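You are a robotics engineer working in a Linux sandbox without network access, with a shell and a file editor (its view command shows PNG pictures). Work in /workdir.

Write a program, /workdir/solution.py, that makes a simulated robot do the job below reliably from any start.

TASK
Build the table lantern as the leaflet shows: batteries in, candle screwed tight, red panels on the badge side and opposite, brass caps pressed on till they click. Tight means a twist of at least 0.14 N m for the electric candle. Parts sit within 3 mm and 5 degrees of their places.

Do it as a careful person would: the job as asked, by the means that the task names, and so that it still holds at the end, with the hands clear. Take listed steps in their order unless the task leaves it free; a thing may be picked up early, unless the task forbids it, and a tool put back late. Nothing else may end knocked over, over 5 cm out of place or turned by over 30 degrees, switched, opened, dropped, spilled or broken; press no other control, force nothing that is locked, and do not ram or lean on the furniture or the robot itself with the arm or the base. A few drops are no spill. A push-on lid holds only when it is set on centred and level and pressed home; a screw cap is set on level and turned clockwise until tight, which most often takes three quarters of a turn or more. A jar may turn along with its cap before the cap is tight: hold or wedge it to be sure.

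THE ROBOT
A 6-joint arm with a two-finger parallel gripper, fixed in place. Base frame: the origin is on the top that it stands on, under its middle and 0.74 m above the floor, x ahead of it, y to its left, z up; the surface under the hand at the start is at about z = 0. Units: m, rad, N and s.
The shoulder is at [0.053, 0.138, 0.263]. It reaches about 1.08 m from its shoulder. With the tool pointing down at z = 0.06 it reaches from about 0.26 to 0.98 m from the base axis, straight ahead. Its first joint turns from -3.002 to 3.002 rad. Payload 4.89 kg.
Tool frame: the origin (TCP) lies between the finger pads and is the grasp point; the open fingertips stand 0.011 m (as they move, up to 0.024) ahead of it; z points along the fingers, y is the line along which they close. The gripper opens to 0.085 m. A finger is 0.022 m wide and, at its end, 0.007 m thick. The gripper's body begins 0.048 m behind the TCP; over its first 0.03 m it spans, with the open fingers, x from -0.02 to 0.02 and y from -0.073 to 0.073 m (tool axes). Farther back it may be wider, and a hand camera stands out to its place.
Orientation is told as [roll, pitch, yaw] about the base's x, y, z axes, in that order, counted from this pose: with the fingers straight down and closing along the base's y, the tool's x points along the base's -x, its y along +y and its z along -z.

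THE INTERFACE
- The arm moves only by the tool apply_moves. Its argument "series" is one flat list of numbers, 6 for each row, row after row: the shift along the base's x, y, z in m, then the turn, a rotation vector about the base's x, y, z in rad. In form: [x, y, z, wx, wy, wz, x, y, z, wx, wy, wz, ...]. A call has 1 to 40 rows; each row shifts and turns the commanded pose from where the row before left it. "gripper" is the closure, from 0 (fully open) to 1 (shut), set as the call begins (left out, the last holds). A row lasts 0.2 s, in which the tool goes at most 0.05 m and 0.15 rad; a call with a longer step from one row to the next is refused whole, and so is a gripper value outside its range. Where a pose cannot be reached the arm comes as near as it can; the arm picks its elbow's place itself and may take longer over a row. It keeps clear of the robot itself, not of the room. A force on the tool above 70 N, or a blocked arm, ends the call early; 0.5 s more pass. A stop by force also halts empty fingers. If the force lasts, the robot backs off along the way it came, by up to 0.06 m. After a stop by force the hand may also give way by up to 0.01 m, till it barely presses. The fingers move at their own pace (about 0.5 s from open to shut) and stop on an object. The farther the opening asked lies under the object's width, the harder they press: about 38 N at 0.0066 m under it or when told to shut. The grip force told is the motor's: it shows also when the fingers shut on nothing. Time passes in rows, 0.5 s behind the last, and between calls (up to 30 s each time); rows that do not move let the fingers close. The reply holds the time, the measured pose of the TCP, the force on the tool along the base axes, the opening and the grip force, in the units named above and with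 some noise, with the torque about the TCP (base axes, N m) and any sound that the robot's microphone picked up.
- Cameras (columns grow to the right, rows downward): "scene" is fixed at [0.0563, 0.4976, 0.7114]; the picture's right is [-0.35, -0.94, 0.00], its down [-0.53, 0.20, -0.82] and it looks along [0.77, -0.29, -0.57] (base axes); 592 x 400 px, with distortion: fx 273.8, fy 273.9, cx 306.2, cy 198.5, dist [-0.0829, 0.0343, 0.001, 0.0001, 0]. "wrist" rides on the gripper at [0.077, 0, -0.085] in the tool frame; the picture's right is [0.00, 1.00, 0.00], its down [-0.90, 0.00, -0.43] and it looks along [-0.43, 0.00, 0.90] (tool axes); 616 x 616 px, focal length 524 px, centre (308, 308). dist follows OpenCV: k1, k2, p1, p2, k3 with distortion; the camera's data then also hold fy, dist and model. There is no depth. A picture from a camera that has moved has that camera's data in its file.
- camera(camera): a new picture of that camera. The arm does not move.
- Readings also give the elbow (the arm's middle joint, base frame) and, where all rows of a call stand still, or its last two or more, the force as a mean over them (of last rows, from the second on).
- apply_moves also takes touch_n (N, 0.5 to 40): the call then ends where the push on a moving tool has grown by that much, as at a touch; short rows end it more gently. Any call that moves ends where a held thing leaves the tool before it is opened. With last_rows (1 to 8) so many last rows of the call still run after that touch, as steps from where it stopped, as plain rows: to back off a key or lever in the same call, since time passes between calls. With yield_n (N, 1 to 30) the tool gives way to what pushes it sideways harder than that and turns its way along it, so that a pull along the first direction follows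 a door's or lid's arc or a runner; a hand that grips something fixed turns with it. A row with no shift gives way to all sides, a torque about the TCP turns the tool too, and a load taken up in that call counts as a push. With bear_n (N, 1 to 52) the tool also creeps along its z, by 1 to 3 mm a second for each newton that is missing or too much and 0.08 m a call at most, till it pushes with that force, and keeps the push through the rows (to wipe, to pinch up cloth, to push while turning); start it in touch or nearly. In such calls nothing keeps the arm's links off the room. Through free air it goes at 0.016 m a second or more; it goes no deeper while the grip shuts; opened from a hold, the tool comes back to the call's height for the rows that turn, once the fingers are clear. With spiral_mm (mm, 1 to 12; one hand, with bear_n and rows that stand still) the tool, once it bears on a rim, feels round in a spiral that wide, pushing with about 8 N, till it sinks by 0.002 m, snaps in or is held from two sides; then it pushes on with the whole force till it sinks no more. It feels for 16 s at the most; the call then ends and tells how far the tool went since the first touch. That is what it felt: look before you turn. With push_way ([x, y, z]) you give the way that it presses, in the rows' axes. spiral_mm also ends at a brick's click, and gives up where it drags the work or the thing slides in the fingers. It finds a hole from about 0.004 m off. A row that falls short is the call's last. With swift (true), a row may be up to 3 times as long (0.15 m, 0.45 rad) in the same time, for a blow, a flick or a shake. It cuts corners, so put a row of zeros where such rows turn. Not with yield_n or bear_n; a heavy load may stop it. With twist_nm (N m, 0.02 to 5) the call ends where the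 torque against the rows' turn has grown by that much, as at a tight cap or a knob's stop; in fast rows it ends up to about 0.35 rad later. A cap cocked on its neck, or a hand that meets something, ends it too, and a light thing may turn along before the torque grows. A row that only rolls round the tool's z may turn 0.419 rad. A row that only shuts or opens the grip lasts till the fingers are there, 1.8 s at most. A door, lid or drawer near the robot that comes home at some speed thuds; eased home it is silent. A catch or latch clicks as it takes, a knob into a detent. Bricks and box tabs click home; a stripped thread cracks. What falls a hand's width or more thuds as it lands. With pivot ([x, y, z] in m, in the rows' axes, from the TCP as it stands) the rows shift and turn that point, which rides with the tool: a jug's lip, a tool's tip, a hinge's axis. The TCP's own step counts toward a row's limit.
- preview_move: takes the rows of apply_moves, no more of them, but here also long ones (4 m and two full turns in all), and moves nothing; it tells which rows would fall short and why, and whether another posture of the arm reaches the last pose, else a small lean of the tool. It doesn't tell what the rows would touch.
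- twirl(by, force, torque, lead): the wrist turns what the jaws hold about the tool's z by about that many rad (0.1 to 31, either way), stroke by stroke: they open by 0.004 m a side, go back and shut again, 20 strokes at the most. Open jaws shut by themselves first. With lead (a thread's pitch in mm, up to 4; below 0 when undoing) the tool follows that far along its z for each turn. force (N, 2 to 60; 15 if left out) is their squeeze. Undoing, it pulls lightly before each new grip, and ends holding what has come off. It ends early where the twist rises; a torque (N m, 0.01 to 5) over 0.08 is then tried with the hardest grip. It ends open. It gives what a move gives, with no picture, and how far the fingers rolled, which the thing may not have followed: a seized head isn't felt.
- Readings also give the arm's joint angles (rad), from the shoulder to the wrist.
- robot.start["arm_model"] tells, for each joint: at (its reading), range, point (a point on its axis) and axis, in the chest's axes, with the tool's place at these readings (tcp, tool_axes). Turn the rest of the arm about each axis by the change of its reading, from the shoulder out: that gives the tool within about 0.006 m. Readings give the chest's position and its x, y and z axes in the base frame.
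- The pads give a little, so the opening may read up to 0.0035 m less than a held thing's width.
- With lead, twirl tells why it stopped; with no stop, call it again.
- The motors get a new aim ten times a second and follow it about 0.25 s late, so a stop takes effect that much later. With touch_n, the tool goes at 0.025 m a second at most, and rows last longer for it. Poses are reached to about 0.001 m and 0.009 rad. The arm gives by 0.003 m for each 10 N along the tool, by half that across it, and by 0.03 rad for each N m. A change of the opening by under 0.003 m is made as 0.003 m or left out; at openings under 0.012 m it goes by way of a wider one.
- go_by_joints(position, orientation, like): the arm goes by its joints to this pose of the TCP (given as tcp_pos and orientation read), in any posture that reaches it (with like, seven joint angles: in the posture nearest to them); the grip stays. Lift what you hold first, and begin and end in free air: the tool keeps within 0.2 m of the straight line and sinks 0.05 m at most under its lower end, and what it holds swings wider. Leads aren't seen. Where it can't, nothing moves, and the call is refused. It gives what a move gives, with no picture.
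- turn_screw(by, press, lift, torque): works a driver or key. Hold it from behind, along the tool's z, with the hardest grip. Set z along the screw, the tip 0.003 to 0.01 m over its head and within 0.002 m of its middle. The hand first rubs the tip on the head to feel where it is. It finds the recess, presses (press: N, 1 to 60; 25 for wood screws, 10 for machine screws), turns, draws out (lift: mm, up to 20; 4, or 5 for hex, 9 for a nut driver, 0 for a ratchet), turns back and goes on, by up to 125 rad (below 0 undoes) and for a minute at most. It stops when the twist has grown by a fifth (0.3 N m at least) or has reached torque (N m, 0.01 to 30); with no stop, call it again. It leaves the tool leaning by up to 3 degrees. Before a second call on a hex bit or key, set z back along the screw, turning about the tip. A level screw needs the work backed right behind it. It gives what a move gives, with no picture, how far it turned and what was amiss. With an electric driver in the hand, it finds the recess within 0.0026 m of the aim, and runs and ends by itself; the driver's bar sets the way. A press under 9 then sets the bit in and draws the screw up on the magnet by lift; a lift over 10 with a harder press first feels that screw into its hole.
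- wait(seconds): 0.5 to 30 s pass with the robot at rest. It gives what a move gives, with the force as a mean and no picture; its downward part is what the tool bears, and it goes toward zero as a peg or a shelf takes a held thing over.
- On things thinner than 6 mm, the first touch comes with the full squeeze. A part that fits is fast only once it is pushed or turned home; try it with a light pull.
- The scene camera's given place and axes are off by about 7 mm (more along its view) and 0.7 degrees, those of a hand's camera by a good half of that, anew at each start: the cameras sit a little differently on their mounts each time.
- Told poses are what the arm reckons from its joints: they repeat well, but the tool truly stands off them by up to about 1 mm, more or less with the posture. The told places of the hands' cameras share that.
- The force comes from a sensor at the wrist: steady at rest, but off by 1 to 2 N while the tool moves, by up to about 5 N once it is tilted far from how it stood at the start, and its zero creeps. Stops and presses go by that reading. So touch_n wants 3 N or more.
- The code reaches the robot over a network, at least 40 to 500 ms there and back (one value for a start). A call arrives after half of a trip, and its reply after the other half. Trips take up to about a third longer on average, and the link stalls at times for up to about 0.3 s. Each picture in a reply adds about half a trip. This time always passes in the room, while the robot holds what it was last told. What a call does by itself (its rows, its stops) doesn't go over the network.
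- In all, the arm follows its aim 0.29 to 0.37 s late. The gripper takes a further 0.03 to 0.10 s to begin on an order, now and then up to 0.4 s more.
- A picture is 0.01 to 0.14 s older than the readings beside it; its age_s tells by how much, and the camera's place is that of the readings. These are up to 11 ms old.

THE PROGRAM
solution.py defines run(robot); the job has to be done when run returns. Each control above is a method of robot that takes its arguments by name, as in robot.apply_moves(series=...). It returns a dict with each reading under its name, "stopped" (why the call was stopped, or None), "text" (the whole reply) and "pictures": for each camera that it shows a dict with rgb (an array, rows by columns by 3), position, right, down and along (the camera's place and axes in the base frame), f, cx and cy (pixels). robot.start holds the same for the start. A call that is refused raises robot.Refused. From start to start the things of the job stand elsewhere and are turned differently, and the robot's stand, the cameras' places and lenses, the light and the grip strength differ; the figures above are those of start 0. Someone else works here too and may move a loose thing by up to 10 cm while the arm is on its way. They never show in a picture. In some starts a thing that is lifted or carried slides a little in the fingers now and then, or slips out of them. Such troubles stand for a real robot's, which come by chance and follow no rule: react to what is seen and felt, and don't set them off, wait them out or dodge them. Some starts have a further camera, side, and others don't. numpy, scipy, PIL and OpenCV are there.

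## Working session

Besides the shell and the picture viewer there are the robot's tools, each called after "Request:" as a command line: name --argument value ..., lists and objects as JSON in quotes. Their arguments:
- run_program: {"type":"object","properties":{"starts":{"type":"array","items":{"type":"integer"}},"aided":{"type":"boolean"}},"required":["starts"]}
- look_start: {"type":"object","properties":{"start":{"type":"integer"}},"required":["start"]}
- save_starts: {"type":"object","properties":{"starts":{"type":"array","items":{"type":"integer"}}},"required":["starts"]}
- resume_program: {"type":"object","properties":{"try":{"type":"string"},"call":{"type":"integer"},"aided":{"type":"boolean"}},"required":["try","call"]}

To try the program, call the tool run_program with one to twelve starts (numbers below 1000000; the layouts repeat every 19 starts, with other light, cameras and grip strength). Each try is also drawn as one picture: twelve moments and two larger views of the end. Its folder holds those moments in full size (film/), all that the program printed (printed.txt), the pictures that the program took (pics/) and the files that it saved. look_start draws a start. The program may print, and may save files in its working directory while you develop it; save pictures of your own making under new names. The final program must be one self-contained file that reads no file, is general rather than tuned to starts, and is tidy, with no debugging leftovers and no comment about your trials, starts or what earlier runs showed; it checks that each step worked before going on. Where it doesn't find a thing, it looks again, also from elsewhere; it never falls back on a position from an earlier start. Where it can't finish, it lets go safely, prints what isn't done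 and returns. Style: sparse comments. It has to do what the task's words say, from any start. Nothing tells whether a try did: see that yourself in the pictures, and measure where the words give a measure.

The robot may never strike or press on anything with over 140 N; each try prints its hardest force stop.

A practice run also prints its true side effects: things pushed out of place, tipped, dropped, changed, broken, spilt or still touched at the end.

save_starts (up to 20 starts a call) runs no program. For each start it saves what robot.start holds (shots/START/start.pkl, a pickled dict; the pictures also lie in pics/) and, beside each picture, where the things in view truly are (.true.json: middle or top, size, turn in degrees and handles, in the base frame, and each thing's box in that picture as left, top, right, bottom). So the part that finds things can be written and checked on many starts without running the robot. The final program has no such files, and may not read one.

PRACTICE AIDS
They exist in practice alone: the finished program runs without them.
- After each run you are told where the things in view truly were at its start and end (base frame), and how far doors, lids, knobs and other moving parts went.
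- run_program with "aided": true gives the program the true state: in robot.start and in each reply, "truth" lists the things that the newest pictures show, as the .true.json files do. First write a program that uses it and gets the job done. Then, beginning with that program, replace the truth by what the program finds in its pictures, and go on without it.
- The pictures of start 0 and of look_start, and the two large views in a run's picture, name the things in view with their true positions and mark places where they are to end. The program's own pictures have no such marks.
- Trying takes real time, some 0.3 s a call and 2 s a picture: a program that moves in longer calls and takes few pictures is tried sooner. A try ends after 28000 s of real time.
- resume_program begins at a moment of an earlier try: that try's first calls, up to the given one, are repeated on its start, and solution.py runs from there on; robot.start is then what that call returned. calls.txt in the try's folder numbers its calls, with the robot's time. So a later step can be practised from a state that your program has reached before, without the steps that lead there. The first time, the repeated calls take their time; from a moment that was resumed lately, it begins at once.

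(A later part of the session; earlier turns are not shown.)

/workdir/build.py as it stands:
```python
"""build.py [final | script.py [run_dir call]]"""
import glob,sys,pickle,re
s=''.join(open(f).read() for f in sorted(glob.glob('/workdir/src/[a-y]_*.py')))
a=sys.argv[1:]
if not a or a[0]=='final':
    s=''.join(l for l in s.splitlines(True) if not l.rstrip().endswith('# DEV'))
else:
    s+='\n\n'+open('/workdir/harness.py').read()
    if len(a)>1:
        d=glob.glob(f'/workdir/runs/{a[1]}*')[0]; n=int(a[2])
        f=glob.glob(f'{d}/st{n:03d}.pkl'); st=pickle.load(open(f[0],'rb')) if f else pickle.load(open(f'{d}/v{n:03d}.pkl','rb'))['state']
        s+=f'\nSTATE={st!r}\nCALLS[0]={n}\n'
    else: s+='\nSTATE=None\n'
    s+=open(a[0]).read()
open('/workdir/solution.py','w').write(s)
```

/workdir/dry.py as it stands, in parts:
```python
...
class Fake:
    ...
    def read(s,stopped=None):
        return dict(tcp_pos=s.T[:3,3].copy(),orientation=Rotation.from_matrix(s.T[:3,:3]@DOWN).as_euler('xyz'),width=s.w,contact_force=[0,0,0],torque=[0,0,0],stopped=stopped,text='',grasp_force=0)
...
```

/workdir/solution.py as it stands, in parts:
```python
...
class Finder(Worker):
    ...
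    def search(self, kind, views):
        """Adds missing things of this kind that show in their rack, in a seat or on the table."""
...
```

```bash
cd /workdir && cat src/h_seats.py src/i_finder.py src/f_worker.py
```

```text
# ---------------------------------------------------------------- the lantern

class Seat:
    """A part's place in the base's frame."""

    def __init__(self, kind, place, red=False):
        self.kind, self.pose, self.red = kind, place, red


def side(k, z):
    """The middle of a side of the lantern; side 0 has the badge."""
    return turned(EZ, k * PI / 2) @ pose((0, -0.058, z))


# in the leaflet's order
SEATS = ([Seat("battery", pose((0.00835 * a, 0, 0.035))) for a in (-1, 1)]
         + [Seat("candle", pose(0.042 * EZ))]
         + [Seat("post", level(0.058 * a, 0.058 * b, 0.014, k * PI / 2)) for k, (a, b) in enumerate(CORNERS)]
         + [Seat("panel", side(k, 0.035), red=k % 2 == 0) for k in range(4)]
         + [Seat("strip", side(k, 0.147)) for k in range(4)]
         + [Seat("frame", pose(0.185 * EZ))]
         + [Seat("cap", pose((0.058 * a, 0.058 * b, 0.1975))) for a, b in CORNERS])
NEEDED = collections.Counter(seat.kind for seat in SEATS)
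# how far over its seat a part meets the rim, is surely past the rim, and is clear of the lantern
ENTRY = {"battery": 0.020, "candle": 0.013, "post": 0.021, "panel": 0.150, "strip": 0.038, "frame": 0.023, "cap": 0.0105}
INSIDE = {"battery": 0.0175, "candle": 0.009, "post": 0.013, "panel": 0.142, "strip": 0.030, "frame": 0.015, "cap": 0.0065}
CLEAR = {**ENTRY, "candle": 0.044, "panel": 0.173, "strip": 0.061}
HEADROOM = 0.025
THREAD_PITCH, TIGHT = 0.0032, 0.2
PATIENCE = 50


def lantern(T, *kinds):
    return [Thing(seat.kind, T @ seat.pose) for seat in SEATS if seat.kind in kinds]


def roomy_place(base, others, table):
    """The nearest pose of the base at which the arm reaches all round the lantern and no part is shut in."""
    def suits(T, spare=0.012):
        for part in others:
            if part.kind in ("battery", "candle", "panel", "strip") and np.linalg.norm(part.centre - T[:3, 3]) < 0.25:
                nearer = shifted(T, spare * unit((part.centre - T[:3, 3]) * (1, 1, 0)))
                walls = [Thing("base", nearer)] if part.kind in ROUND else lantern(nearer, "post", "panel", part.kind)
                if not Planner(part, walls, table).can_take():
                    return False
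        for panel in lantern(T, "panel"):
            planner = Planner(panel, [], table)
            easy = [grip for grip in planner.grips if grip.cost < 0.42]
            if all(planner.putting([panel.pose], 0.2, grip.tool, grip.width)[0] == np.inf for grip in easy):
                return False
        return True

    if suits(base.pose, 0.005):
        return base.pose
    mover, marks = Planner(base, others, table), np.arange(-5, 6) * 0.015
    places = (T for turns in ([0], both_ways(0.2, 0.4)) for T in mover.slides(itertools.product(marks, marks, turns), suits))
    return next(places, base.pose)


# ---------------------------------------------------------------- keeping track of things

class Finder(Worker):
    def __init__(self, robot):
        super().__init__(robot)
        self.base, self.base_moved, self.base_checked = None, False, False
        self.last_seen, self.felt_empty, self.surveys = {}, [], 0

    @property
    def seated(self):
        return [t for t in self.scene.things if t.seat]

    def free_seats(self, kind=None):
        taken = [t.seat for t in self.seated]
        return [seat for seat in SEATS if seat not in taken and kind in (None, seat.kind)]

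    def fresh_survey(self):
        """Views of the whole table. A swing to the right brings the shoulder forward, so the leaflet is sought first."""
        offset, views, unsure = (0.0, 0.15, -0.15)[self.surveys % 3], [], not self.scene.all("leaflet")
        self.surveys += 1
        self.withdraw()
        for arcs in SURVEY:
            if views and not self.lens.cast.any():
                self.lens.cast = table_colour(views)
            if views and unsure:
                self.scene.find_leaflet(Plan(views, *WORK_AREA))
            views += self.survey(arcs, offset)
        if not views:
            raise Blocked("no place to look from")
        return views

    def look_round(self):
        self.lens.error = np.eye(4)
        views = self.fresh_survey()
        self.base = self.scene.find_base(Plan(views, *WORK_AREA), self.lens)
        if self.base is None:
            raise Trouble("the lantern's base is not to be seen")
        self.find_large_things(Plan(views, *WORK_AREA))
        if not self.scene.all("leaflet") and self.surveys < 3:
            raise Trouble("the leaflet is not to be seen")
        return views

    def find_parts(self, views):
        views += self.calibrate(views)
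        plan = Plan(views, *WORK_AREA)
        self.find_large_things(plan)
        for kind in ("frame", "holder"):
            self.scene.add_found(kind, self.scene.find_flat(kind, plan), 1)
        for kind in ("candle", "battery", "cap"):
            self.follow_hints(kind, views)
        log('\n' + '\n'.join('  ' + t.kind + ' ' + desc(t.pose) for t in self.scene.things))  # DEV
        turned_right = facing_badge(self.base.pose, views, self.scene.but(self.base))
        if turned_right is None or not all(self.scene.all(kind) for kind in RACKS):
            raise Trouble("the badge or a rack is not to be seen")
        self.base.pose, self.base_moved = turned_right, False
        for part in self.scene.all("post") + self.scene.all("panel"):
            views += self.read_marks(part, views)

    def find_large_things(self, plan):
        scene = self.scene
        scene.things, scene.table.z = [self.base] + scene.all("leaflet"), self.base.pose[2, 3]
        scene.find_leaflet(plan)
        for kind in RACKS:
            scene.find_rack(kind, plan)
        scene.table.find_outline(plan.views, scene.things)

    def calibrate(self, views):
        """Learns the table's height and colour and the camera's mounting from views round the base."""
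        base, others, close = self.base, self.scene.but(self.base), []
        top = carry(base.pose, base.shape.edges[::8, 0])
        for _ in range(4):
            close.append(self.look(top, 0.27, close, [base]))
        for reach in (0.012, 0.003):
            base.pose = fit(base.shape, base.pose, views + close, (0.01, 0.01, 0.01, 0, 0, 0.1), others,
                            reach=reach, lens=self.lens).pose
        for view in close:
            self.see_lantern(view)
        base.pose[2, 3] = self.scene.table.z = self.feel_height() - 0.035
        for reach in (0.005, 0.002):
            base.pose = fit(base.shape, base.pose, views + close, (0.01, 0.01, 0, 0.002, 0.002, 0.1), others,
                            reach=reach, lens=self.lens).pose
        log('felt base', desc(base.pose), self.lens.error[:3, 3] * 1e3, rotvec(self.lens.error[:3, :3]) * 1e3)  # DEV
        base.pose = level(*base.pose[:3, 3], heading(base.pose[:3, 0]))
        turn = np.linspace(0, 4 * PI, 120)
        ring = carry(base.pose, np.c_[np.cos(turn), np.sin(turn), 0 * turn] * np.linspace(0.12, 0.14, 120)[:, None])
        tints = tint_at(ring, views + close, self.scene.things)
        warmth = tints[:, 0] - tints[:, 2]
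        self.lens.cast = self.lens.cast + np.median(tints[warmth < np.percentile(warmth, 60)], axis=0)
        return close

    def feel_height(self):
        """Touches the base's top with the shut fingers and returns its height."""
        self.open_to(0)
        spots = [carry(self.base.pose, (0.033 * a, 0.033 * b, 0.035)) for a, b in CORNERS]
        poses = [pose(spot + (fingertip(0) + 0.012) * EZ, rot(EZ * yaw) @ DOWN)
                 for spot in spots for yaw in np.arange(8) * PI / 4]
        above = max(poses, key=self.space(self.base).gap)
        self.go(shifted(above, 0.04 * EZ))
        self.see_lantern(self.snap())
        touched = self.arm.through((above, 0.005), (shifted(above, -0.025 * EZ), 0.001), touch_n=4)
        height = self.arm.tool[2, 3] - fingertip(0)
        self.arm.fly(straight(self.arm.aim, shifted(above, 0.05 * EZ)))
        if not touched or abs(height - spots[0][2]) > 0.008:
            raise Trouble("the base is not where it was seen")
        return height

    def follow_hints(self, kind, views):
        """Adds the round things that these views hint at and that close looks from two sides bear out."""
        scene, visited, added = self.scene, [], []
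        for hint in scene.find_round(kind, views):
            guess, close = Thing(kind, hint.pose), []
            if len(scene.all(kind)) == NEEDED[kind] or hint.score < CHANCE or len(visited) > 7:
                break
            if scene.room_for(guess) and all(np.linalg.norm(guess.centre - spot) > 0.04 for spot in visited):
                visited.append(guess.centre)
                with contextlib.suppress(Blocked):
                    for _ in range(2):
                        close.append(self.look(carry(guess.pose, guess.shape.cloud), 0.25, close))
                fits = [f for f in scene.find_round(kind, close) if near(f.pose, hint.pose, 0.1, 4)] + [hint]
                added += scene.add_found(kind, fits, NEEDED[kind])
                log('  hint', kind, desc(hint.pose), hint.score, '->', fits[0].score, [desc(t.pose) for t in added[-1:]])  # DEV
        return added

    def read_marks(self, part, views):
        """Reads a panel's colour or where a post's grooves lie. Returns the closer views that this took."""
        closer = []
        while len(closer) < 6:
            if part.kind == "panel":
                reading = part.red = is_red(part.pose, views + closer, self.scene.things)
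            else:
                reading = facing_grooves(part.pose, views + closer, self.scene.but(part), both=len(closer) < 3)
                part.pose = part.pose if reading is None else reading
            if reading is not None:
                log('  marks', part.kind, len(closer))  # DEV
                return closer
            closer.append(self.look(part.centre[None] + 0.03 * EZ, 0.3, closer, [part]))
        self.forget(part)
        raise Trouble(f"the sides of a {part.kind} are not to be seen")

    def lantern_shape(self):
        back = inverse(self.base.pose)
        return Assembly([(t.shape, back @ t.pose) for t in [self.base] + self.seated])

    def move_lantern(self, T):
        change = level(*T[:2, 3], self.scene.z, heading(T[:3, 0])) @ inverse(self.base.pose)
        for thing in [self.base] + self.seated:
            thing.pose = change @ thing.pose

    def see_lantern(self, view):
        """The base's pose as this view shows it. A poor view will do only after a check from elsewhere."""
        found = fit(self.lantern_shape(), self.base.pose, [view], (0.002, 0.002, 0.0002, 0, 0, 0.01),
                    self.scene.but(self.base, *self.seated), reach=0.003)
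        log('  lantern', diff(inverse(self.base.pose) @ found.pose), found.score, found.count)  # DEV
        if found.support > 1.5:
            return found.pose
        if self.base_checked:
            return self.base.pose
        self.base_moved = True
        raise Trouble("the lantern does not show where it was")

    def find_lantern(self):
        base, views = self.base, []
        shape, others = self.lantern_shape(), self.scene.but(base, self.held, *self.seated)
        for _ in range(4):
            views.append(self.look(base.pose[None, :3, 3] + 0.1 * EZ, 0.38, views, [base] + self.seated))
            plan, fits = Plan(views, base.pose[:2, 3] - 0.3, base.pose[:2, 3] + 0.3), []
            for T in plan.matches(shape, level(0, 0, self.scene.z), PI / 2, 4) + [base.pose]:
                nearest = min((T @ turned(EZ, k * PI / 2) for k in range(4)), key=lambda P: apart(P, base.pose)[1])
                badged = facing_badge(nearest, views, others)
                fits.append(fit(shape, nearest if badged is None else badged, views, ON_TABLE, others, reach=0.006))
            best = max(fits, key=lambda f: f.score * (f.count > 100))
            log('find lantern', desc(best.pose), best.score, best.count)  # DEV
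            if best.score > 0.42 and len(views) > 1:
                self.move_lantern(best.pose)
                self.base_moved, self.base_checked = False, True
                return
        raise Trouble("the lantern is not to be seen")

    def forget(self, thing):
        self.last_seen[thing.kind] = np.r_[thing.centre[:2], self.scene.z]
        self.scene.things.remove(thing)

    def see_leaflet(self, leaflet):
        """Corrects the leaflet's pose after it has been moved."""
        views = []
        with contextlib.suppress(Blocked):
            for end in (-0.12, 0.12):
                views.append(self.look(carry(leaflet.pose, [(end, 0.12, 0.21)]), 0.3, (), [leaflet]))
        found = fit(leaflet.shape, leaflet.pose, views, ON_TABLE, self.scene.but(leaflet), reach=0.012)
        log('  seen', diff(inverse(leaflet.pose) @ found.pose), found.score, found.count)  # DEV
        if found.support > 1:
            leaflet.pose = found.pose

    def restock(self, kind):
        """Looks for a missing thing: round the spot where it was last, then all over the table."""
        spot, views = self.last_seen.pop(kind, None), []
        if kind == "leaflet":
            return self.scene.find_leaflet(Plan(self.fresh_survey(), *WORK_AREA))
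        self.open_to(OPEN)
        if spot is not None:
            around = spot + 0.06 * np.array([(a, b, 0.2) for a, b in CORNERS + ((0, 0),)])
            for _ in range(4):
                views.append(self.look(around, 0.3 + 1.2 * SHAPES[kind].radius, views))
                if len(views) > 1 and self.search(kind, views):
                    return
        if not self.search(kind, views + self.fresh_survey()):
            raise Trouble(f"a {kind} is not to be found")

    def search(self, kind, views):
        """Adds missing things of this kind that show in their rack, in a seat or on the table."""
        scene, wanted, added = self.scene, NEEDED[kind], []
        fits = [(fit_racked(part, views, scene.things), None) for part in scene.empty_slots(kind)]
        for seat in self.free_seats(kind):
            fits.append((fit(SHAPES[kind], self.base.pose @ seat.pose, views, (0.0005, 0.0005, 0.002, 0, 0, 0),
                             scene.things, reach=0.003), seat))
        log('  slots', [(round(f.score, 2), f.count) for f, _ in fits])  # DEV
        for found, seat in sorted(fits, key=lambda pair: -pair[0].score):
            if found.score > 0.55 and found.count > 40 and seat not in self.felt_empty and len(scene.all(kind)) < wanted:
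                added.append(Thing(kind, self.base.pose @ seat.pose if seat else found.pose))
                added[-1].seat = seat
                scene.things.append(added[-1])
        if kind in ROUND:
            added += self.follow_hints(kind, views)
        elif len(scene.all(kind)) < wanted:
            added += scene.add_found(kind, scene.find_astray(kind, views), wanted, astray=True)
        log('search', kind, [desc(t.pose) for t in added])  # DEV
        for part in added:
            if not part.seat and (kind == "panel" or (kind == "post" and part.upright)):
                self.read_marks(part, views)
        return added

    def confirm(self, part, view):
        """Corrects the pose of a part that is about to be taken."""
        before, rest = part.pose, Scene(self.scene.but(part), self.scene.table)
        if part.astray:
            found = fit(part.shape, before, [view], (0.002, 0.002, 0.0007, 0.02, 0.02, 0.04), rest.things)
        elif f"{part.kind} rack" in RACKS:
            found = fit(part.shape, before, [view], (0.001, 0.001, 0.0003, 0.01, 0.003, 0.01), rest.things, before, 0.002)
        else:
            turn = 0 if part.kind in ROUND and part.upright else 0.1
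            found = fit(part.shape, before, [view], (0.004, 0.004, 0, 0, 0, turn), rest.things)
        log('  confirm', diff(inverse(before) @ found.pose), found.score, found.count)  # DEV
        for rival in rest.find_round(part.kind, [view]) if part.kind in ROUND else ():
            other = Thing(part.kind, rival.pose)
            if rival.score > found.score + 0.1 and np.linalg.norm(other.centre - part.centre) < 0.04 and rest.room_for(other):
                log('  rival', desc(rival.pose), rival.score)  # DEV
                found = rival
        if found.score < least_score(part.kind) - 0.02:
            self.forget(part)
            raise Trouble(f"the {part.kind} is not where it was")
        part.pose = found.pose
        if not near(before, part.pose, 0.007, 0.3):
            raise Trouble(f"the {part.kind} has shifted")


# ---------------------------------------------------------------- moving and looking

CAMERA, GAZE = np.array([0.077, 0.0, -0.085]), unit(np.array([-0.43, 0.0, 0.9]))
# stages of survey poses: distance from the arm's axis, pitch of the tool, bearings in degrees
SURVEY = (((0.40, 0.44, (17, 50)), (0.60, 0.12, (45, 27, 9))),
          ((0.60, 0.12, (-9, -27)),),
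          ((0.60, 0.12, (-45,)), (0.40, 0.44, (-50, -17))))


def bearing(point):
    return heading(point - SHOULDER)


class Worker:
    """The arm with its camera and what is known of the things around it."""

    def __init__(self, robot):
        self.arm, self.lens, self.scene = Arm(robot), Lens(), Scene((), Table())
        self.held, self.hold = None, None

    def space(self, *ignored):
        load = carry(self.hold, self.held.shape.cloud) if self.held else NO_LOAD
        return Space(self.scene.but(self.held, *ignored), self.scene.z, self.arm.width, load)

    def go(self, T):
        space = self.space()
        route = space.route(self.arm.aim, T) or space.winding_route(self.arm.aim, T)
        if route is None:
            raise Blocked("no free way for the arm")
        legs = [joint_line(a, b) for a, b in zip(route, route[1:])]
        self.arm.fly([P for leg in legs for P in leg + leg[-1:]][:-1])

    def withdraw(self):
        spot = self.arm.aim[:3, 3]
        for T in (self.arm.aim, pose(spot, rot(EZ * bearing(spot)) @ DOWN)):
            if raised(T, 0.42, True) is not None:
                return self.go(tool_at(raised(T, 0.42, True)))
        raise Blocked("no free way up")

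    def open_to(self, width):
        """Sets the opening of the empty fingers, first rising clear of anything that they would meet."""
        if Space(self.scene.things, self.scene.z, width).gap(self.arm.aim) < 0.004:
            self.withdraw()
        self.arm.grip(width)

    def snap(self):
        picture = self.arm.robot.camera(camera="wrist")["pictures"]["wrist"]
        if self.held:
            self.held.pose = self.arm.tool @ self.hold
        return View(picture, self.lens, self.arm.tool, self.arm.width, [copy.copy(self.held)] if self.held else [])

    def look(self, points, distance, earlier=(), ignored=(), slant=0.0):
        """A view of the points from a free place, and from another side than the earlier views."""
        target, space, here = points.mean(0), self.space(), joints_for(self.arm.aim)
        others, options = self.scene.but(self.held, *ignored), []
        for far, lean, yaw in itertools.product((1, 1.3, 1.7), (0, 0.3, 0.6), np.arange(12) * PI / 6):
            axes = rot(EZ * bearing(target)) @ rot(-EY * lean) @ rot(EZ * yaw) @ rot(-EY * slant) @ DOWN
            eye = target - far * distance * axes @ GAZE
            T = pose(eye - axes @ CAMERA, axes)
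            q = joints_for(T)
            if q is not None:
                alike = max((unit(target - v.pose[:3, 3]) @ axes @ GAZE for v in earlier), default=0)
                travel = 0 if here is None else np.abs(q - here).max()
                hidden = covered(eye, points, others).mean()
                options.append((far + lean + 0.1 * travel + 4 * hidden + 8 * max(alike - 0.8, 0), T))
        for _, T in sorted(options, key=lambda o: o[0]):
            if space.gap(T) > 0.015 and space.route(self.arm.aim, T):
                self.go(T)
                return self.snap()
        raise Blocked("no place to look from")

    def survey(self, arcs, offset):
        """Views of the work area from above, from those poses that are free."""
        views = []
        for radius, pitch, bearings in arcs:
            for angle in np.radians(bearings) + offset:
                spot = SHOULDER[:2] + radius * np.array([np.cos(angle), np.sin(angle)])
                T = pose((*spot, 0.42), rot(EZ * angle) @ rot(EY * pitch) @ DOWN)
                if self.space().gap(T) > 0.005 and self.space().route(self.arm.aim, T):
                    self.go(T)
                    views.append(self.snap())
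        return views
```

```bash
cd /workdir && python3 build.py final && wc -l solution.py && python3 -m pyflakes solution.py 2>&1 | head; python3 - <<'E'
import ast,re,collections
s=open('/workdir/solution.py').read()
t=ast.parse(s)
names=collections.Counter(re.findall(r'[A-Za-z_][A-Za-z_0-9]*',s))
for n in ast.walk(t):
    if isinstance(n,(ast.FunctionDef,ast.ClassDef)) and names[n.name]<2: print('unused',n.name)
for n in t.body:
    if isinstance(n,ast.Assign):
        for x in ast.walk(n.targets[0]):
            if isinstance(x,ast.Name) and names[x.id]<2: print('unused',x.id)
# unused locals / args
for f in ast.walk(t):
    if isinstance(f,ast.FunctionDef):
        st={x.id for x in ast.walk(f) if isinstance(x,ast.Name) and isinstance(x.ctx,ast.Store)}|{a.arg for a in f.args.args}
        ld={x.id for x in ast.walk(f) if isinstance(x,ast.Name) and isinstance(x.ctx,ast.Load)}
        u=st-ld-{'_','self'}
        if u: print(f.name,u)
at=collections.Counter(x.attr for x in ast.walk(t) if isinstance(x,ast.Attribute) and isinstance(x.ctx,ast.Load))
print({x.attr for x in ast.walk(t) if isinstance(x,ast.Attribute) and isinstance(x.ctx,ast.Store) and not at[x.attr]})
print([l for l in s.splitlines() if re.search(r'\blog\(|open\(|pickle|truth|DEV|desc\(|save\(',l)])
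print(max(map(len,s.splitlines())))
E
grep -n '#' solution.py | cut -c1-170
```

```text
2715 solution.py
python3.13: No module named pyflakes
set()
['    gx, gy = gradients(cv2.GaussianBlur(np.log(image + np.float32(15)), (0, 0), blur))', '        return np.log(cv2.GaussianBlur(self.smooth, (0, 0), 0.8) + 6)']
138
20:# ---------------------------------------------------------------- poses
86:# ---------------------------------------------------------------- shapes
365:# ---------------------------------------------------------------- vision
638:# ---------------------------------------------------------------- finding things
641:# kind of rack: what it holds and how high that stands off the table
678:# the ways in which a part can be put down and gripped again, the upright one first
688:# the colour that gives a round thing away, and how far up its axis it lies
691:GLYPH = (".#..........", ".##########.", ".....####...", "....#######.", ".##########.", "..#.#######.",
692:         "..####..###.", "..#########.", ".##########.", ".#..#######.", ".#..#######.")
709:    return np.hypot(x, z - 56) < 35 and not (0 <= row < 11 and 0 <= column < 12 and GLYPH[row][column] == "#")
716:# for each kind, the markings of each of its sorts; a search starts from the first marking
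1064:# ---------------------------------------------------------------- the arm
1358:# ---------------------------------------------------------------- moving and looking
1361:# stages of survey poses: distance from the arm's axis, pitch of the tool, bearings in degrees
1442:# ---------------------------------------------------------------- choosing grips
1886:# ---------------------------------------------------------------- the lantern
1900:# in the leaflet's order
1909:# how far over its seat a part meets the rim, is surely past the rim, and is clear of the lantern
1945:# ---------------------------------------------------------------- keeping track of things
2189:# ---------------------------------------------------------------- handling things
2531:# ---------------------------------------------------------------- the job
```

```bash
cd /workdir && cat src/e_arm.py
```

```text
# ---------------------------------------------------------------- the arm

SHOULDER, MAST = np.array([0.06, 0.0, 0.263]), np.array([-0.082, -0.204])
UPPER_ARM, FOREARM, WRIST, SIDESTEP, HAND = 0.425, 0.392, 0.1, 0.134, 0.242
JOINT_LOW = np.array([-2.4, -1.0, 0.22, -1.0, 0.45, -2.98])
JOINT_HIGH = np.array([2.0, 1.8, 2.72, 4.6, 2.6, 2.98])
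LEEWAY, OPEN = 0.2, 0.085
NO_LOAD = np.zeros((0, 3))


class Trouble(Exception):
    """A step did not go as planned."""


class Blocked(Trouble):
    """The arm cannot get to where it should."""


def joints_for(T, leeway=0.0):
    """The joint angles for a tool pose with the elbow up, or None."""
    z = T[:3, 2]
    hub = T[:3, 3] - HAND * z - SHOULDER
    swing = heading(hub) - np.arcsin(min(SIDESTEP / np.hypot(hub[0], hub[1]), 1))
    ahead, left = np.array([np.cos(swing), np.sin(swing), 0]), np.array([-np.sin(swing), np.cos(swing), 0])
    pitch = np.arctan2(-z @ ahead, -z[2])
    link = np.cos(pitch) * ahead - np.sin(pitch) * EZ
    out, up = (hub - WRIST * link) @ ahead, (hub - WRIST * link)[2]
    cosine = (out ** 2 + up ** 2 - UPPER_ARM ** 2 - FOREARM ** 2) / (2 * UPPER_ARM * FOREARM)
    if abs(cosine) > 1:
        return None
    elbow = np.arccos(cosine)
    lift = np.arctan2(out, up) - np.arctan2(FOREARM * np.sin(elbow), UPPER_ARM + FOREARM * cosine)
    roll = np.arctan2(link @ T[:3, 1], -link @ T[:3, 0])
    q = np.array([swing, lift, elbow, lift + elbow - pitch, np.arccos(np.clip(z @ left, -1, 1)), roll])
    return q if np.all((JOINT_LOW - leeway < q) & (q < JOINT_HIGH + leeway)) else None


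def skeleton(q):
    """The arm's left direction, its elbow, wrist and hub, and the tool pose."""
    ahead, left = np.array([np.cos(q[0]), np.sin(q[0]), 0]), np.array([-np.sin(q[0]), np.cos(q[0]), 0])
    pitch = q[1] + q[2] - q[3]
    elbow = SHOULDER + UPPER_ARM * (np.sin(q[1]) * ahead + np.cos(q[1]) * EZ)
    wrist = elbow + FOREARM * (np.sin(q[1] + q[2]) * ahead + np.cos(q[1] + q[2]) * EZ)
    hub = wrist + SIDESTEP * left + WRIST * (np.cos(pitch) * ahead - np.sin(pitch) * EZ)
    axes = rot(EZ * q[0]) @ rot(EY * pitch) @ rot(EX * (PI / 2 - q[4])) @ DOWN @ rot(EZ * q[5])
    return left, elbow, wrist, hub, pose(hub + HAND * axes[:, 2], axes)


def tool_at(q):
    return skeleton(q)[-1]


def beads(a, b, radius, count):
    return np.c_[a + np.linspace(0, 1, count)[:, None] * (b - a), np.full(count, radius)]


def packed(low, high):
    """Balls that fill a box given in mm."""
    low, high = np.minimum(low, high) * MM, np.maximum(low, high) * MM
    r = min(high - low) / 2
    grid = [np.linspace(a + r, b - r, 1 + int(np.ceil((b - a - 2 * r) / (1.4 * r) - 0.01))) for a, b in zip(low, high)]
    return np.array([(*p, r) for p in itertools.product(*grid)] + [(*p, 0) for p in itertools.product(*zip(low, high))])


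@functools.cache
def hand_balls(width):
    """The hand at an opening given in mm, as balls in the tool's frame."""
    tip, half = fingertip(width * MM) / MM, width / 2
    boxes = [((-20, -65 - width / 10, -85), (20, 65 + width / 10, -58)), ((-20, -40, -70), (20, 40, -48)),
             ((-58, -18, -128), (-35, 18, -92)), ((40, -16, -135), (101, 16, -88))]
    for s in (-1, 1):
        boxes += [((-11, s * half, tip - 38), (11, s * (half + 7), tip)),
                  ((-12, s * (half + 3), tip - 45), (12, s * (half + 13), tip - 12)),
                  ((-17, s * (half + 2), tip - 60), (17, s * (half + 31), tip - 42)),
                  ((-19, s * half, -70), (19, s * (53 + 0.24 * width), tip - 58))]
    return np.concatenate([packed(*box) for box in boxes] + [beads(-0.11 * EZ, -0.15 * EZ, 0.042, 3)])


def body_balls(q, width, load):
    """The arm, the hand and the points that it carries, or None where the robot would meet itself."""
    left, elbow, wrist, hub, T = skeleton(q)
    side, onward, z = wrist + SIDESTEP * left, (wrist - elbow) / FOREARM, T[:3, 2]
    hand = np.concatenate([hand_balls(round(width / MM)), np.c_[load, np.zeros(len(load))]])
    hand = np.c_[carry(T, hand[:, :3]), hand[:, 3]]
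    limbs = np.concatenate([beads(SHOULDER - 0.12 * EZ, SHOULDER, 0.08, 3),
                            beads(SHOULDER + 0.14 * left, elbow + 0.14 * left, 0.07, 13),
                            beads(elbow + 0.15 * left, elbow + 0.01 * left, 0.068, 5),
                            beads(elbow + 0.007 * left, wrist + 0.007 * left, 0.046, 17)])
    if np.min(cdist(hand[:, :3], limbs[:, :3]) - hand[:, 3:] - limbs[:, 3]) < 0.011:
        return None
    if np.min(np.linalg.norm(limbs[:, :2] - MAST, axis=1) - limbs[:, 3]) < 0.062 or cdist([wrist], limbs[:3, :3]).min() < 0.168:
        return None
    knuckles = [(*(SHOULDER + 0.14 * left), 0.076), (*(wrist - 0.05 * onward), 0.054), (*wrist, 0.063),
                (*(wrist + 0.018 * left + 0.008 * onward), 0.063)]
    return np.concatenate([hand, limbs, knuckles, beads(wrist - 0.02 * left, side, 0.047, 5),
                           beads(side + 0.2 * (side - hub), hub, 0.045, 4), beads(hub - 0.02 * z, hub + 0.07 * z, 0.045, 3)])


def shoulder_gap(thing, swing=-1.3):
    """How near the shoulder comes to a thing as the arm swings from the left to this angle."""
    swings = np.linspace(1.0, swing, 60)
    path = SHOULDER + 0.14 * np.c_[-np.sin(swings), np.cos(swings), 0 * swings]
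    return thing.shape.distance(carry(inverse(thing.pose), path)).min() - 0.076


def joint_line(a, b):
    """Tool poses, a row apart, that take the joints straight from a to b."""
    steps = max(1, int(np.ceil(np.abs(b - a).max() / 0.14)))
    while True:
        poses = [tool_at(a + (b - a) * t) for t in np.linspace(0, 1, steps + 1)]
        most = np.max([np.divide(apart(*pair), (0.046, 0.14)) for pair in zip(poses, poses[1:])])
        if most <= 1:
            return poses[1:]
        steps = int(steps * most) + 1


def straight(A, B, stride=0.04):
    return between(A, B, max(1, int(np.ceil(np.max(np.divide(apart(A, B), (stride, min(0.14, 8 * stride))))))))


class Space:
    """Tells where the arm may go among some things, with a given opening and load."""

    def __init__(self, things, floor, width=OPEN, load=NO_LOAD, slack=0.0):
        self.things = [(t.shape, inverse(t.pose), t.centre) for t in things]
        self.floor, self.width, self.load, self.slack = floor, width, load, slack

    def gaps(self, postures):
        """The clearance at each posture, or -1 all through if any cannot be taken."""
        balls = []
        for q in postures:
            balls.append(None if q is None else body_balls(q, self.width, self.load))
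            if balls[-1] is None:
                return np.full(len(postures), -1.0)
        centres, radii = np.array(balls)[..., :3], np.array(balls)[..., 3]
        heights = centres[..., 2] - radii - self.floor
        gaps = np.minimum(np.minimum(5 * heights, heights + 0.005), 0.04)
        for shape, back, middle in self.things:
            close = np.sum((centres - middle) ** 2, axis=-1) < (radii + shape.radius + 0.05) ** 2
            if close.any():
                gaps[close] = np.minimum(gaps[close], shape.distance(carry(back, centres[close])) - radii[close])
        return gaps.min(1) + self.slack

    def gap(self, *poses):
        """The least clearance on straight lines through these tool poses."""
        way = list(poses[:1]) + [T for pair in zip(poses, poses[1:]) for T in straight(*pair, 0.015)]
        postures = [joints_for(T) for T in way]
        least = self.gaps(postures).min()
        return -1.0 if least > -1 and np.abs(np.diff(postures, axis=0)).max(initial=0) > 0.5 else least

    def open_between(self, a, b, room, first=1.0, last=1.0):
        """Whether the joints can go straight with this much room, or less near a tight end."""
        length = np.abs(b - a) @ (0.8, 0.8, 0.55, 0.35, 0.35, 0.1)
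        t = np.linspace(0, 1, int(length / 0.02) + 4)
        first, last = (0.6 * min(gap, 3 * gap - 0.001) for gap in (first, last))
        need = np.minimum(np.minimum(first + 8 * room * length * t, last + 8 * room * length * (1 - t)), room)
        return all(np.all(self.gaps(a + (b - a) * t[k::4, None]) > need[k::4]) for k in (2, 0, 1, 3))

    def route(self, A, B):
        """Postures that lead from one tool pose to the other, straight or up and over, or None."""
        a, b = joints_for(A, LEEWAY), joints_for(B, LEEWAY / 3)
        if a is None or b is None:
            return None
        first, last = self.gaps([a, b])
        for room in (0.025, 0.012, 0.005):
            if self.open_between(a, b, room, first, last):
                return [a, b]
            leaving, coming = [], []
            for height, righted in itertools.product(self.floor + np.arange(0.16, 0.56, 0.065), (False, True)):
                for T, q, gap, found, others in ((A, a, first, leaving, coming), (B, b, last, coming, leaving)):
                    via = raised(T, height, righted)
                    if via is None or any(np.abs(via - v).max() < 0.03 for v in found):
                        continue
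                    if self.open_between(q, via, room, gap):
                        found.append(via)
                        for other in others[:-3:-1]:
                            if self.open_between(via, other, room):
                                return [a, via, other, b] if found is leaving else [a, other, via, b]
        return None

    def way_out(self, T):
        """Postures that wind from a hemmed-in pose up into open air, found by a random tree, or None."""
        chance, ways = np.random.default_rng(0), [(T, [joints_for(T, LEEWAY)])]
        for _ in range(1500 if joints_for(T, LEEWAY) is not None else 0):
            A, way = ways[min(int(chance.exponential(0.2 * len(ways))), len(ways) - 1)]
            gap = self.gaps(way[-1:])[0]
            if A[2, 3] > self.floor + 0.36 and gap > 0.025:
                return way
            B = pose(A[:3, 3] + 0.01 * (EZ - A[:3, 2]) + chance.normal(0, 0.015, 3), rot(chance.normal(0, 0.08, 3)) @ A[:3, :3])
            q = joints_for(B)
            if q is not None and self.open_between(way[-1], q, 0.006, gap):
                direct = len(way) > 1 and self.open_between(way[-2], q, 0.006, self.gaps(way[-2:-1])[0])
                ways.append((B, (way[:-1] if direct else way) + [q]))
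                ways.sort(key=lambda w: -w[0][2, 3])
        return None

    def winding_route(self, A, B):
        out, home = self.way_out(A), self.way_out(B)
        across = out and home and self.route(tool_at(out[-1]), tool_at(home[-1]))
        return across and out[:-1] + across + home[-2::-1]


def raised(T, height, righted):
    """A posture with the tool over this pose, drawn in or out as far as the reach needs."""
    axes = T[:3, :3]
    if righted:
        axes = rot(unit(np.cross(axes[:, 2], -EZ)) * np.arccos(np.clip(-axes[2, 2], -1, 1))) @ axes
    for scale in (1, 0.97, 0.94, 0.9, 0.85, 0.78, 0.7, 1.15, 1.4):
        q = joints_for(pose((*T[:2, 3] * scale, max(height, T[2, 3])), axes))
        if q is not None:
            return q
    return None


class Arm:
    def __init__(self, robot):
        self.robot, self.reading = robot, robot.start
        self.aim, self.doubt = self.tool, np.full(6, 0.3)
        self.clicked = self.leant = False

    @property
    def tool(self):
        return pose(self.reading["tcp_pos"], Rotation.from_euler("xyz", self.reading["orientation"]).as_matrix() @ DOWN)

    @property
    def width(self):
        return float(np.clip(self.reading["width"], 0, OPEN))

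    @property
    def force(self):
        return np.array(self.reading["contact_force"])

    @property
    def twist(self):
        return self.reading["torque"][2]

    def heed_reply(self):
        """Notes what the last reply tells. Returns why the move counts as cut short, if it does."""
        text = self.reading["text"]
        self.clicked |= "snap" in text or "click" in text
        if "leant on" in text and not self.leant:
            self.leant = True
            return "the arm touched something"
        return "a pose is out of reach" if "out of reach" in text else self.reading["stopped"]

    def follow(self, poses, **options):
        """Sends one row for each pose. Returns why the robot stopped, if it did."""
        for first in range(0, len(poses), 40):
            way = [self.aim] + poses[first:first + 40]
            rows = [(*(B[:3, 3] - A[:3, 3]), *rotvec(B[:3, :3] @ A[:3, :3].T)) for A, B in zip(way, way[1:])]
            self.reading = self.robot.apply_moves(series=[float(v) for row in rows for v in row], **options)
            self.aim, stopped, tool = way[-1], self.heed_reply(), self.tool
            if stopped and "row's line" in stopped:
                passed = [T for pair in zip(way, way[1:]) for T in [pair[0]] + straight(*pair, 0.0002)]
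                self.aim = min(passed, key=lambda T: np.hypot(*np.multiply(apart(T, tool), (1, 0.05))))
                self.doubt += 50 * unit(np.multiply(rows[-1], (1, 1, 1, 0.05, 0.05, 0.05))) ** 2
            elif stopped or "bear_n" in options or "yield_n" in options:
                self.lose_track()
            if stopped:
                return stopped
        return None

    def through(self, *stations, **options):
        """Goes straight from station to station, each a pose and the stride to reach it with."""
        poses = [self.aim]
        for T, stride in stations:
            poses += straight(poses[-1], T, stride)
        return self.follow(poses[1:], **options)

    def line(self, T, stride=0.04, **options):
        return self.through((T, stride), **options)

    def shift(self, by, stride=0.04, **options):
        return self.line(shifted(self.aim, by), stride, **options)

    def fly(self, poses, **options):
        """A move through free air, at whose end the reckoned aim is checked against the reading."""
        stopped = self.follow(poses + poses[-1:], **options)
        if stopped:
            raise Trouble(stopped)
        tool, gain = self.tool, self.doubt / (self.doubt + 1)
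        self.aim = pose(self.aim[:3, 3] + gain[:3] * (tool - self.aim)[:3, 3],
                        rot(gain[3:] * rotvec(tool[:3, :3] @ self.aim[:3, :3].T)) @ self.aim[:3, :3])
        self.doubt = gain
        if apart(tool, self.aim)[0] > 0.003:
            self.lose_track()

    def lose_track(self):
        self.aim, self.doubt = self.tool, np.full(6, 50.0)

    def grip(self, width):
        self.follow([self.aim] * 2, gripper=float(np.clip(1 - width / OPEN, 0, 1)))
```

Request:
run_program --starts '[1000,1001,1002,1003,1004,1005]'

```text
start 1000: the program ran to its end; ended at 1048 s after 452 calls; force stops 0; side effects: none; picture: runs/056_start1000/film.png
truly, at the start (base frame, m): lantern base middle [0.721, -0.385, 0.048], turned 85.0 degrees; lantern battery middle [0.665, -0.246, 0.045], turned 69.0 degrees; lantern battery middle [0.653, -0.173, 0.045], turned -110.0 degrees; grooved post middle [0.54, -0.148, 0.122], turned 90.0 degrees; grooved post middle [0.54, -0.092, 0.122], turned 180.0 degrees; grooved post middle [0.54, -0.038, 0.122], turned 90.0 degrees; grooved post middle [0.54, 0.017, 0.122], turned 0.0 degrees; red paper panel middle [0.58, -0.665, 0.08], turned 180.0 degrees; lattice strip middle [0.745, -0.663, 0.043], turned 180.0 degrees; blue paper panel middle [0.58, -0.61, 0.08], turned -180.0 degrees; lattice strip middle [0.745, -0.608, 0.043], turned 180.0 degrees; red paper panel middle [0.58, -0.555, 0.08], turned 180.0 degrees; lattice strip middle [0.745, -0.553, 0.043], turned 180.0 degrees; blue paper panel middle [0.58, -0.495, 0.08], turned -180.0 degrees; lattice strip middle [0.745, -0.498, 0.043], turned 180.0 degrees; lantern top frame middle [0.707, 0.007, 0.045], turned -61.0 degrees
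truly, at the end (base frame, m): lantern base middle [0.707, -0.356, 0.048], turned 85.0 degrees; grooved post middle [0.761, -0.419, 0.131], turned 85.0 degrees; grooved post middle [0.77, -0.303, 0.131], turned 175.0 degrees; grooved post middle [0.645, -0.41, 0.131], turned -5.0 degrees; grooved post middle [0.654, -0.294, 0.131], turned -95.0 degrees; red paper panel middle [0.765, -0.361, 0.111], turned 85.0 degrees; lattice strip middle [0.765, -0.361, 0.186], turned 86.0 degrees; blue paper panel middle [0.703, -0.414, 0.111], turned -4.0 degrees; lattice strip middle [0.703, -0.414, 0.186], turned -4.0 degrees; red paper panel middle [0.649, -0.352, 0.111], turned -94.0 degrees; lattice strip middle [0.712, -0.298, 0.186], turned 175.0 degrees; blue paper panel middle [0.712, -0.298, 0.111], turned 176.0 degrees; lattice strip middle [0.649, -0.351, 0.186], turned -95.0 degrees; lantern top frame middle [0.707, -0.356, 0.23], turned -94.0 degrees; electric candle middle [0.707, -0.356, 0.103], turned 51.0 degrees; corner cap middle [0.761, -0.419, 0.228], turned -110.0 degrees
setback: the fingers missed the frame
setback: the cap has shifted
the lantern is built

start 1001: the program ran to its end; ended at 999 s after 412 calls; force stops 0; side effects: none; picture: runs/056_start1001/film.png
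truly, at the start (base frame, m): lantern base middle [0.606, -0.343, 0.048], turned -36.0 degrees; lantern battery middle [0.75, -0.351, 0.045], turned -146.0 degrees; lantern battery middle [0.746, -0.162, 0.045], turned 178.0 degrees; grooved post middle [0.54, -0.148, 0.122], turned 90.0 degrees; grooved post middle [0.54, -0.092, 0.122], turned 180.0 degrees; grooved post middle [0.54, -0.038, 0.122], turned 90.0 degrees; grooved post middle [0.54, 0.017, 0.122], turned 0.0 degrees; red paper panel middle [0.58, -0.665, 0.08], turned 180.0 degrees; lattice strip middle [0.745, -0.662, 0.043], turned 180.0 degrees; blue paper panel middle [0.58, -0.61, 0.08], turned -180.0 degrees; lattice strip middle [0.745, -0.607, 0.043], turned 180.0 degrees; red paper panel middle [0.58, -0.555, 0.08], turned 180.0 degrees; lattice strip middle [0.745, -0.552, 0.043], turned 180.0 degrees; blue paper panel middle [0.58, -0.495, 0.08], turned -180.0 degrees; lattice strip middle [0.745, -0.497, 0.043], turned 180.0 degrees; lantern top frame middle [0.694, 0.042, 0.045], turned 92.0 degrees
truly, at the end (base frame, m): lantern base middle [0.605, -0.342, 0.048], turned -36.0 degrees; lantern battery middle [0.612, -0.347, 0.08], turned 178.0 degrees; lantern battery middle [0.598, -0.337, 0.08], turned 137.0 degrees; grooved post middle [0.617, -0.423, 0.131], turned 54.0 degrees; grooved post middle [0.686, -0.33, 0.131], turned 143.0 degrees; grooved post middle [0.593, -0.261, 0.131], turned -126.0 degrees; grooved post middle [0.524, -0.354, 0.131], turned -36.0 degrees; red paper panel middle [0.64, -0.295, 0.111], turned -37.0 degrees; lattice strip middle [0.652, -0.376, 0.186], turned 53.0 degrees; blue paper panel middle [0.652, -0.376, 0.111], turned 53.0 degrees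; lattice strip middle [0.64, -0.295, 0.186], turned 144.0 degrees; red paper panel middle [0.571, -0.389, 0.111], turned -37.0 degrees; lattice strip middle [0.571, -0.389, 0.186], turned -37.0 degrees; blue paper panel middle [0.558, -0.307, 0.111], turned -126.0 degrees; lattice strip middle [0.558, -0.307, 0.186], turned -126.0 degrees; lantern top frame middle [0.605, -0.341, 0.23], turned -36.0 degrees
the lantern is built

start 1002: the program ran to its end; ended at 1322 s after 487 calls; force stops 0; side effects: none; picture: runs/056_start1002/film.png
truly, at the start (base frame, m): lantern base middle [0.741, -0.263, 0.048], turned -72.0 degrees; lantern battery middle [0.675, 0.121, 0.045], turned 56.0 degrees; lantern battery middle [0.699, -0.139, 0.045], turned 109.0 degrees; grooved post middle [0.59, -0.148, 0.122], turned 90.0 degrees; grooved post middle [0.59, -0.092, 0.122], turned 180.0 degrees; grooved post middle [0.59, -0.038, 0.122], turned 90.0 degrees; grooved post middle [0.59, 0.017, 0.122], turned 0.0 degrees; red paper panel middle [0.63, -0.665, 0.08], turned 180.0 degrees; lattice strip middle [0.795, -0.662, 0.043], turned 180.0 degrees; blue paper panel middle [0.63, -0.61, 0.08], turned -180.0 degrees; lattice strip middle [0.795, -0.607, 0.043], turned 180.0 degrees; red paper panel middle [0.63, -0.555, 0.08], turned 180.0 degrees; lattice strip middle [0.795, -0.552, 0.043], turned 180.0 degrees; blue paper panel middle [0.63, -0.495, 0.08], turned -180.0 degrees; lattice strip middle [0.795, -0.497, 0.043], turned 180.0 degrees; lantern top frame middle [0.81, 0.013, 0.045], turned 92.0 degrees
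truly, at the end (base frame, m): lantern base middle [0.74, -0.262, 0.048], turned -72.0 degrees; lantern battery middle [0.738, -0.254, 0.081], turned -16.0 degrees; lantern battery middle [0.743, -0.27, 0.08], turned 6.0 degrees; grooved post middle [0.813, -0.3, 0.131], turned 108.0 degrees; grooved post middle [0.778, -0.189, 0.131], turned -162.0 degrees; grooved post middle [0.702, -0.335, 0.131], turned 17.0 degrees; grooved post middle [0.667, -0.225, 0.131], turned -73.0 degrees; red paper panel middle [0.795, -0.245, 0.111], turned 107.0 degrees; lattice strip middle [0.684, -0.28, 0.186], turned -72.0 degrees; blue paper panel middle [0.758, -0.318, 0.111], turned 18.0 degrees; lattice strip middle [0.795, -0.245, 0.186], turned 107.0 degrees; red paper panel middle [0.684, -0.28, 0.111], turned -72.0 degrees; lattice strip middle [0.757, -0.318, 0.186], turned 17.0 degrees; blue paper panel middle [0.723, -0.207, 0.111], turned -162.0 degrees; lattice strip middle [0.722, -0.207, 0.186], turned -162.0 degrees; lantern top frame middle [0.74, -0.262, 0.23], turned -73.0 degrees
setback: the strip slipped out of the fingers
the lantern is built

start 1003: the program ran to its end; ended at 1235 s after 453 calls; force stops 0; side effects: none; picture: runs/056_start1003/film.png
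truly, at the start (base frame, m): lantern base middle [0.67, -0.324, 0.048], turned 72.0 degrees; lantern battery middle [0.546, -0.188, 0.045], turned 18.0 degrees; lantern battery middle [0.87, -0.393, 0.045], turned 156.0 degrees; grooved post middle [0.59, -0.148, 0.122], turned 90.0 degrees; grooved post middle [0.59, -0.092, 0.122], turned 180.0 degrees; grooved post middle [0.59, -0.038, 0.122], turned 90.0 degrees; grooved post middle [0.59, 0.017, 0.122], turned 0.0 degrees; red paper panel middle [0.63, -0.665, 0.08], turned 180.0 degrees; lattice strip middle [0.795, -0.663, 0.043], turned 180.0 degrees; blue paper panel middle [0.63, -0.61, 0.08], turned -180.0 degrees; lattice strip middle [0.795, -0.608, 0.043], turned 180.0 degrees; red paper panel middle [0.63, -0.555, 0.08], turned 180.0 degrees; lattice strip middle [0.795, -0.553, 0.043], turned 180.0 degrees; blue paper panel middle [0.63, -0.495, 0.08], turned -180.0 degrees; lattice strip middle [0.795, -0.498, 0.043], turned 180.0 degrees; lantern top frame middle [0.758, 0.012, 0.045], turned -136.0 degrees
truly, at the end (base frame, m): lantern base middle [0.669, -0.323, 0.048], turned 72.0 degrees; lantern battery middle [0.667, -0.331, 0.081], turned -132.0 degrees; grooved post middle [0.706, -0.397, 0.131], turned 71.0 degrees; grooved post middle [0.743, -0.286, 0.131], turned 162.0 degrees; grooved post middle [0.596, -0.36, 0.131], turned -18.0 degrees; grooved post middle [0.633, -0.25, 0.131], turned -108.0 degrees; red paper panel middle [0.724, -0.342, 0.111], turned 72.0 degrees; lattice strip middle [0.614, -0.305, 0.186], turned -108.0 degrees; blue paper panel middle [0.652, -0.378, 0.111], turned -19.0 degrees; lattice strip middle [0.724, -0.342, 0.186], turned 72.0 degrees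; red paper panel middle [0.614, -0.305, 0.111], turned -108.0 degrees; lattice strip middle [0.651, -0.379, 0.186], turned -18.0 degrees; blue paper panel middle [0.688, -0.268, 0.111], turned -19.0 degrees; lattice strip middle [0.688, -0.268, 0.186], turned -18.0 degrees; lantern top frame middle [0.669, -0.323, 0.23], turned 71.0 degrees; electric candle middle [0.669, -0.323, 0.103], turned -98.0 degrees
the lantern is built

start 1004: the program ran to its end; ended at 1155 s after 458 calls; force stops 0; side effects: none; picture: runs/056_start1004/film.png
truly, at the start (base frame, m): lantern base middle [0.716, -0.311, 0.048], turned 26.0 degrees; lantern battery middle [0.654, 0.116, 0.045], turned -105.0 degrees; lantern battery middle [0.795, -0.061, 0.045], turned -115.0 degrees; grooved post middle [0.59, -0.148, 0.122], turned 90.0 degrees; grooved post middle [0.59, -0.092, 0.122], turned 180.0 degrees; grooved post middle [0.59, -0.038, 0.122], turned 90.0 degrees; grooved post middle [0.59, 0.017, 0.122], turned 0.0 degrees; red paper panel middle [0.63, -0.665, 0.08], turned 180.0 degrees; lattice strip middle [0.795, -0.663, 0.043], turned 180.0 degrees; blue paper panel middle [0.63, -0.61, 0.08], turned -180.0 degrees; lattice strip middle [0.795, -0.608, 0.043], turned 180.0 degrees; red paper panel middle [0.63, -0.555, 0.08], turned 180.0 degrees; lattice strip middle [0.795, -0.553, 0.043], turned 180.0 degrees; blue paper panel middle [0.63, -0.495, 0.08], turned -180.0 degrees; lattice strip middle [0.795, -0.498, 0.043], turned 180.0 degrees; lantern top frame middle [0.797, 0.093, 0.045], turned -118.0 degrees
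truly, at the end (base frame, m): lantern base middle [0.716, -0.311, 0.048], turned 26.0 degrees; grooved post middle [0.793, -0.338, 0.131], turned 116.0 degrees; grooved post middle [0.689, -0.388, 0.131], turned 26.0 degrees; grooved post middle [0.743, -0.233, 0.131], turned -154.0 degrees; grooved post middle [0.639, -0.284, 0.131], turned -64.0 degrees; red paper panel middle [0.741, -0.363, 0.111], turned 26.0 degrees; lattice strip middle [0.74, -0.363, 0.186], turned 26.0 degrees; blue paper panel middle [0.768, -0.285, 0.111], turned 116.0 degrees; lattice strip middle [0.768, -0.286, 0.186], turned 115.0 degrees; red paper panel middle [0.691, -0.259, 0.111], turned -154.0 degrees; lattice strip middle [0.664, -0.336, 0.186], turned -64.0 degrees; blue paper panel middle [0.664, -0.336, 0.111], turned -64.0 degrees; lattice strip middle [0.691, -0.259, 0.186], turned -154.0 degrees; lantern top frame middle [0.716, -0.31, 0.23], turned -154.0 degrees; electric candle middle [0.716, -0.311, 0.103], turned -101.0 degrees; corner cap middle [0.639, -0.284, 0.228], turned -129.0 degrees
setback: the fingers missed the cap
the lantern is built

start 1005: the program ran to its end; ended at 1246 s after 486 calls; force stops 0; side effects: none; picture: runs/056_start1005/film.png
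truly, at the start (base frame, m): lantern base middle [0.56, -0.365, 0.048], turned -99.0 degrees; lantern battery middle [0.682, -0.273, 0.045], turned 164.0 degrees; lantern battery middle [0.694, -0.125, 0.045], turned 8.0 degrees; grooved post middle [0.54, -0.148, 0.122], turned 90.0 degrees; grooved post middle [0.54, -0.092, 0.122], turned 180.0 degrees; grooved post middle [0.54, -0.038, 0.122], turned 90.0 degrees; grooved post middle [0.54, 0.017, 0.122], turned 0.0 degrees; red paper panel middle [0.58, -0.665, 0.08], turned 180.0 degrees; lattice strip middle [0.745, -0.663, 0.043], turned 180.0 degrees; blue paper panel middle [0.58, -0.61, 0.08], turned -180.0 degrees; lattice strip middle [0.745, -0.608, 0.043], turned 180.0 degrees; red paper panel middle [0.58, -0.555, 0.08], turned 180.0 degrees; lattice strip middle [0.745, -0.553, 0.043], turned 180.0 degrees; blue paper panel middle [0.58, -0.495, 0.08], turned -180.0 degrees; lattice strip middle [0.745, -0.498, 0.043], turned 180.0 degrees; lantern top frame middle [0.715, 0.137, 0.045], turned 145.0 degrees
truly, at the end (base frame, m): lantern base middle [0.559, -0.365, 0.048], turned -99.0 degrees; grooved post middle [0.607, -0.432, 0.131], turned 81.0 degrees; grooved post middle [0.626, -0.317, 0.131], turned 171.0 degrees; grooved post middle [0.493, -0.413, 0.131], turned -9.0 degrees; grooved post middle [0.511, -0.299, 0.131], turned -99.0 degrees; red paper panel middle [0.616, -0.374, 0.111], turned 81.0 degrees; blue paper panel middle [0.55, -0.423, 0.111], turned -9.0 degrees; lattice strip middle [0.502, -0.356, 0.186], turned -99.0 degrees; red paper panel middle [0.501, -0.356, 0.111], turned -99.0 degrees; lattice strip middle [0.616, -0.375, 0.186], turned 81.0 degrees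; blue paper panel middle [0.568, -0.308, 0.111], turned 171.0 degrees; lantern top frame middle [0.559, -0.365, 0.23], turned -100.0 degrees; electric candle middle [0.559, -0.365, 0.103], turned 30.0 degrees; corner cap middle [0.607, -0.432, 0.228], turned -130.0 degrees; corner cap middle [0.511, -0.299, 0.228], turned -134.0 degrees; corner cap middle [0.493, -0.413, 0.228], turned -113.0 degrees
setback: the fingers missed the frame
setback: stopped in row 24: the held thing left the tool; the commanded pose is now the measured one
setback: the cap slipped out of the fingers
the lantern is built
```

```bash
cd /workdir && ls runs/056_start1000 runs/056_start1000/film; ls runs/056_start1000/pics | tail -4; head -5 runs/056_start1000/calls.txt | cut -c1-250; python3 -c "
from PIL import Image
print(Image.open('runs/056_start1000/film.png').size)"; grep -l 'missed the frame' runs/*/printed.txt
```

```text
runs/056_start1000:
calls.txt
film
film.png
pics
printed.txt
solution.py

runs/056_start1000/film:
00_0s.png
01_24s.png
02_79s.png
03_158s.png
04_202s.png
05_254s.png
06_320s.png
07_408s.png
08_507s.png
09_701s.png
10_874s.png
11_1048s.png
483_wrist.json
483_wrist.png
489_wrist.json
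489_wrist.png
1 1.3 s apply_moves
2 4.6 s apply_moves
3 4.7 s camera
4 6.9 s apply_moves
5 7.0 s camera
(1280, 1000)
runs/026_start48/printed.txt
runs/056_start1000/printed.txt
runs/056_start1005/printed.txt
```

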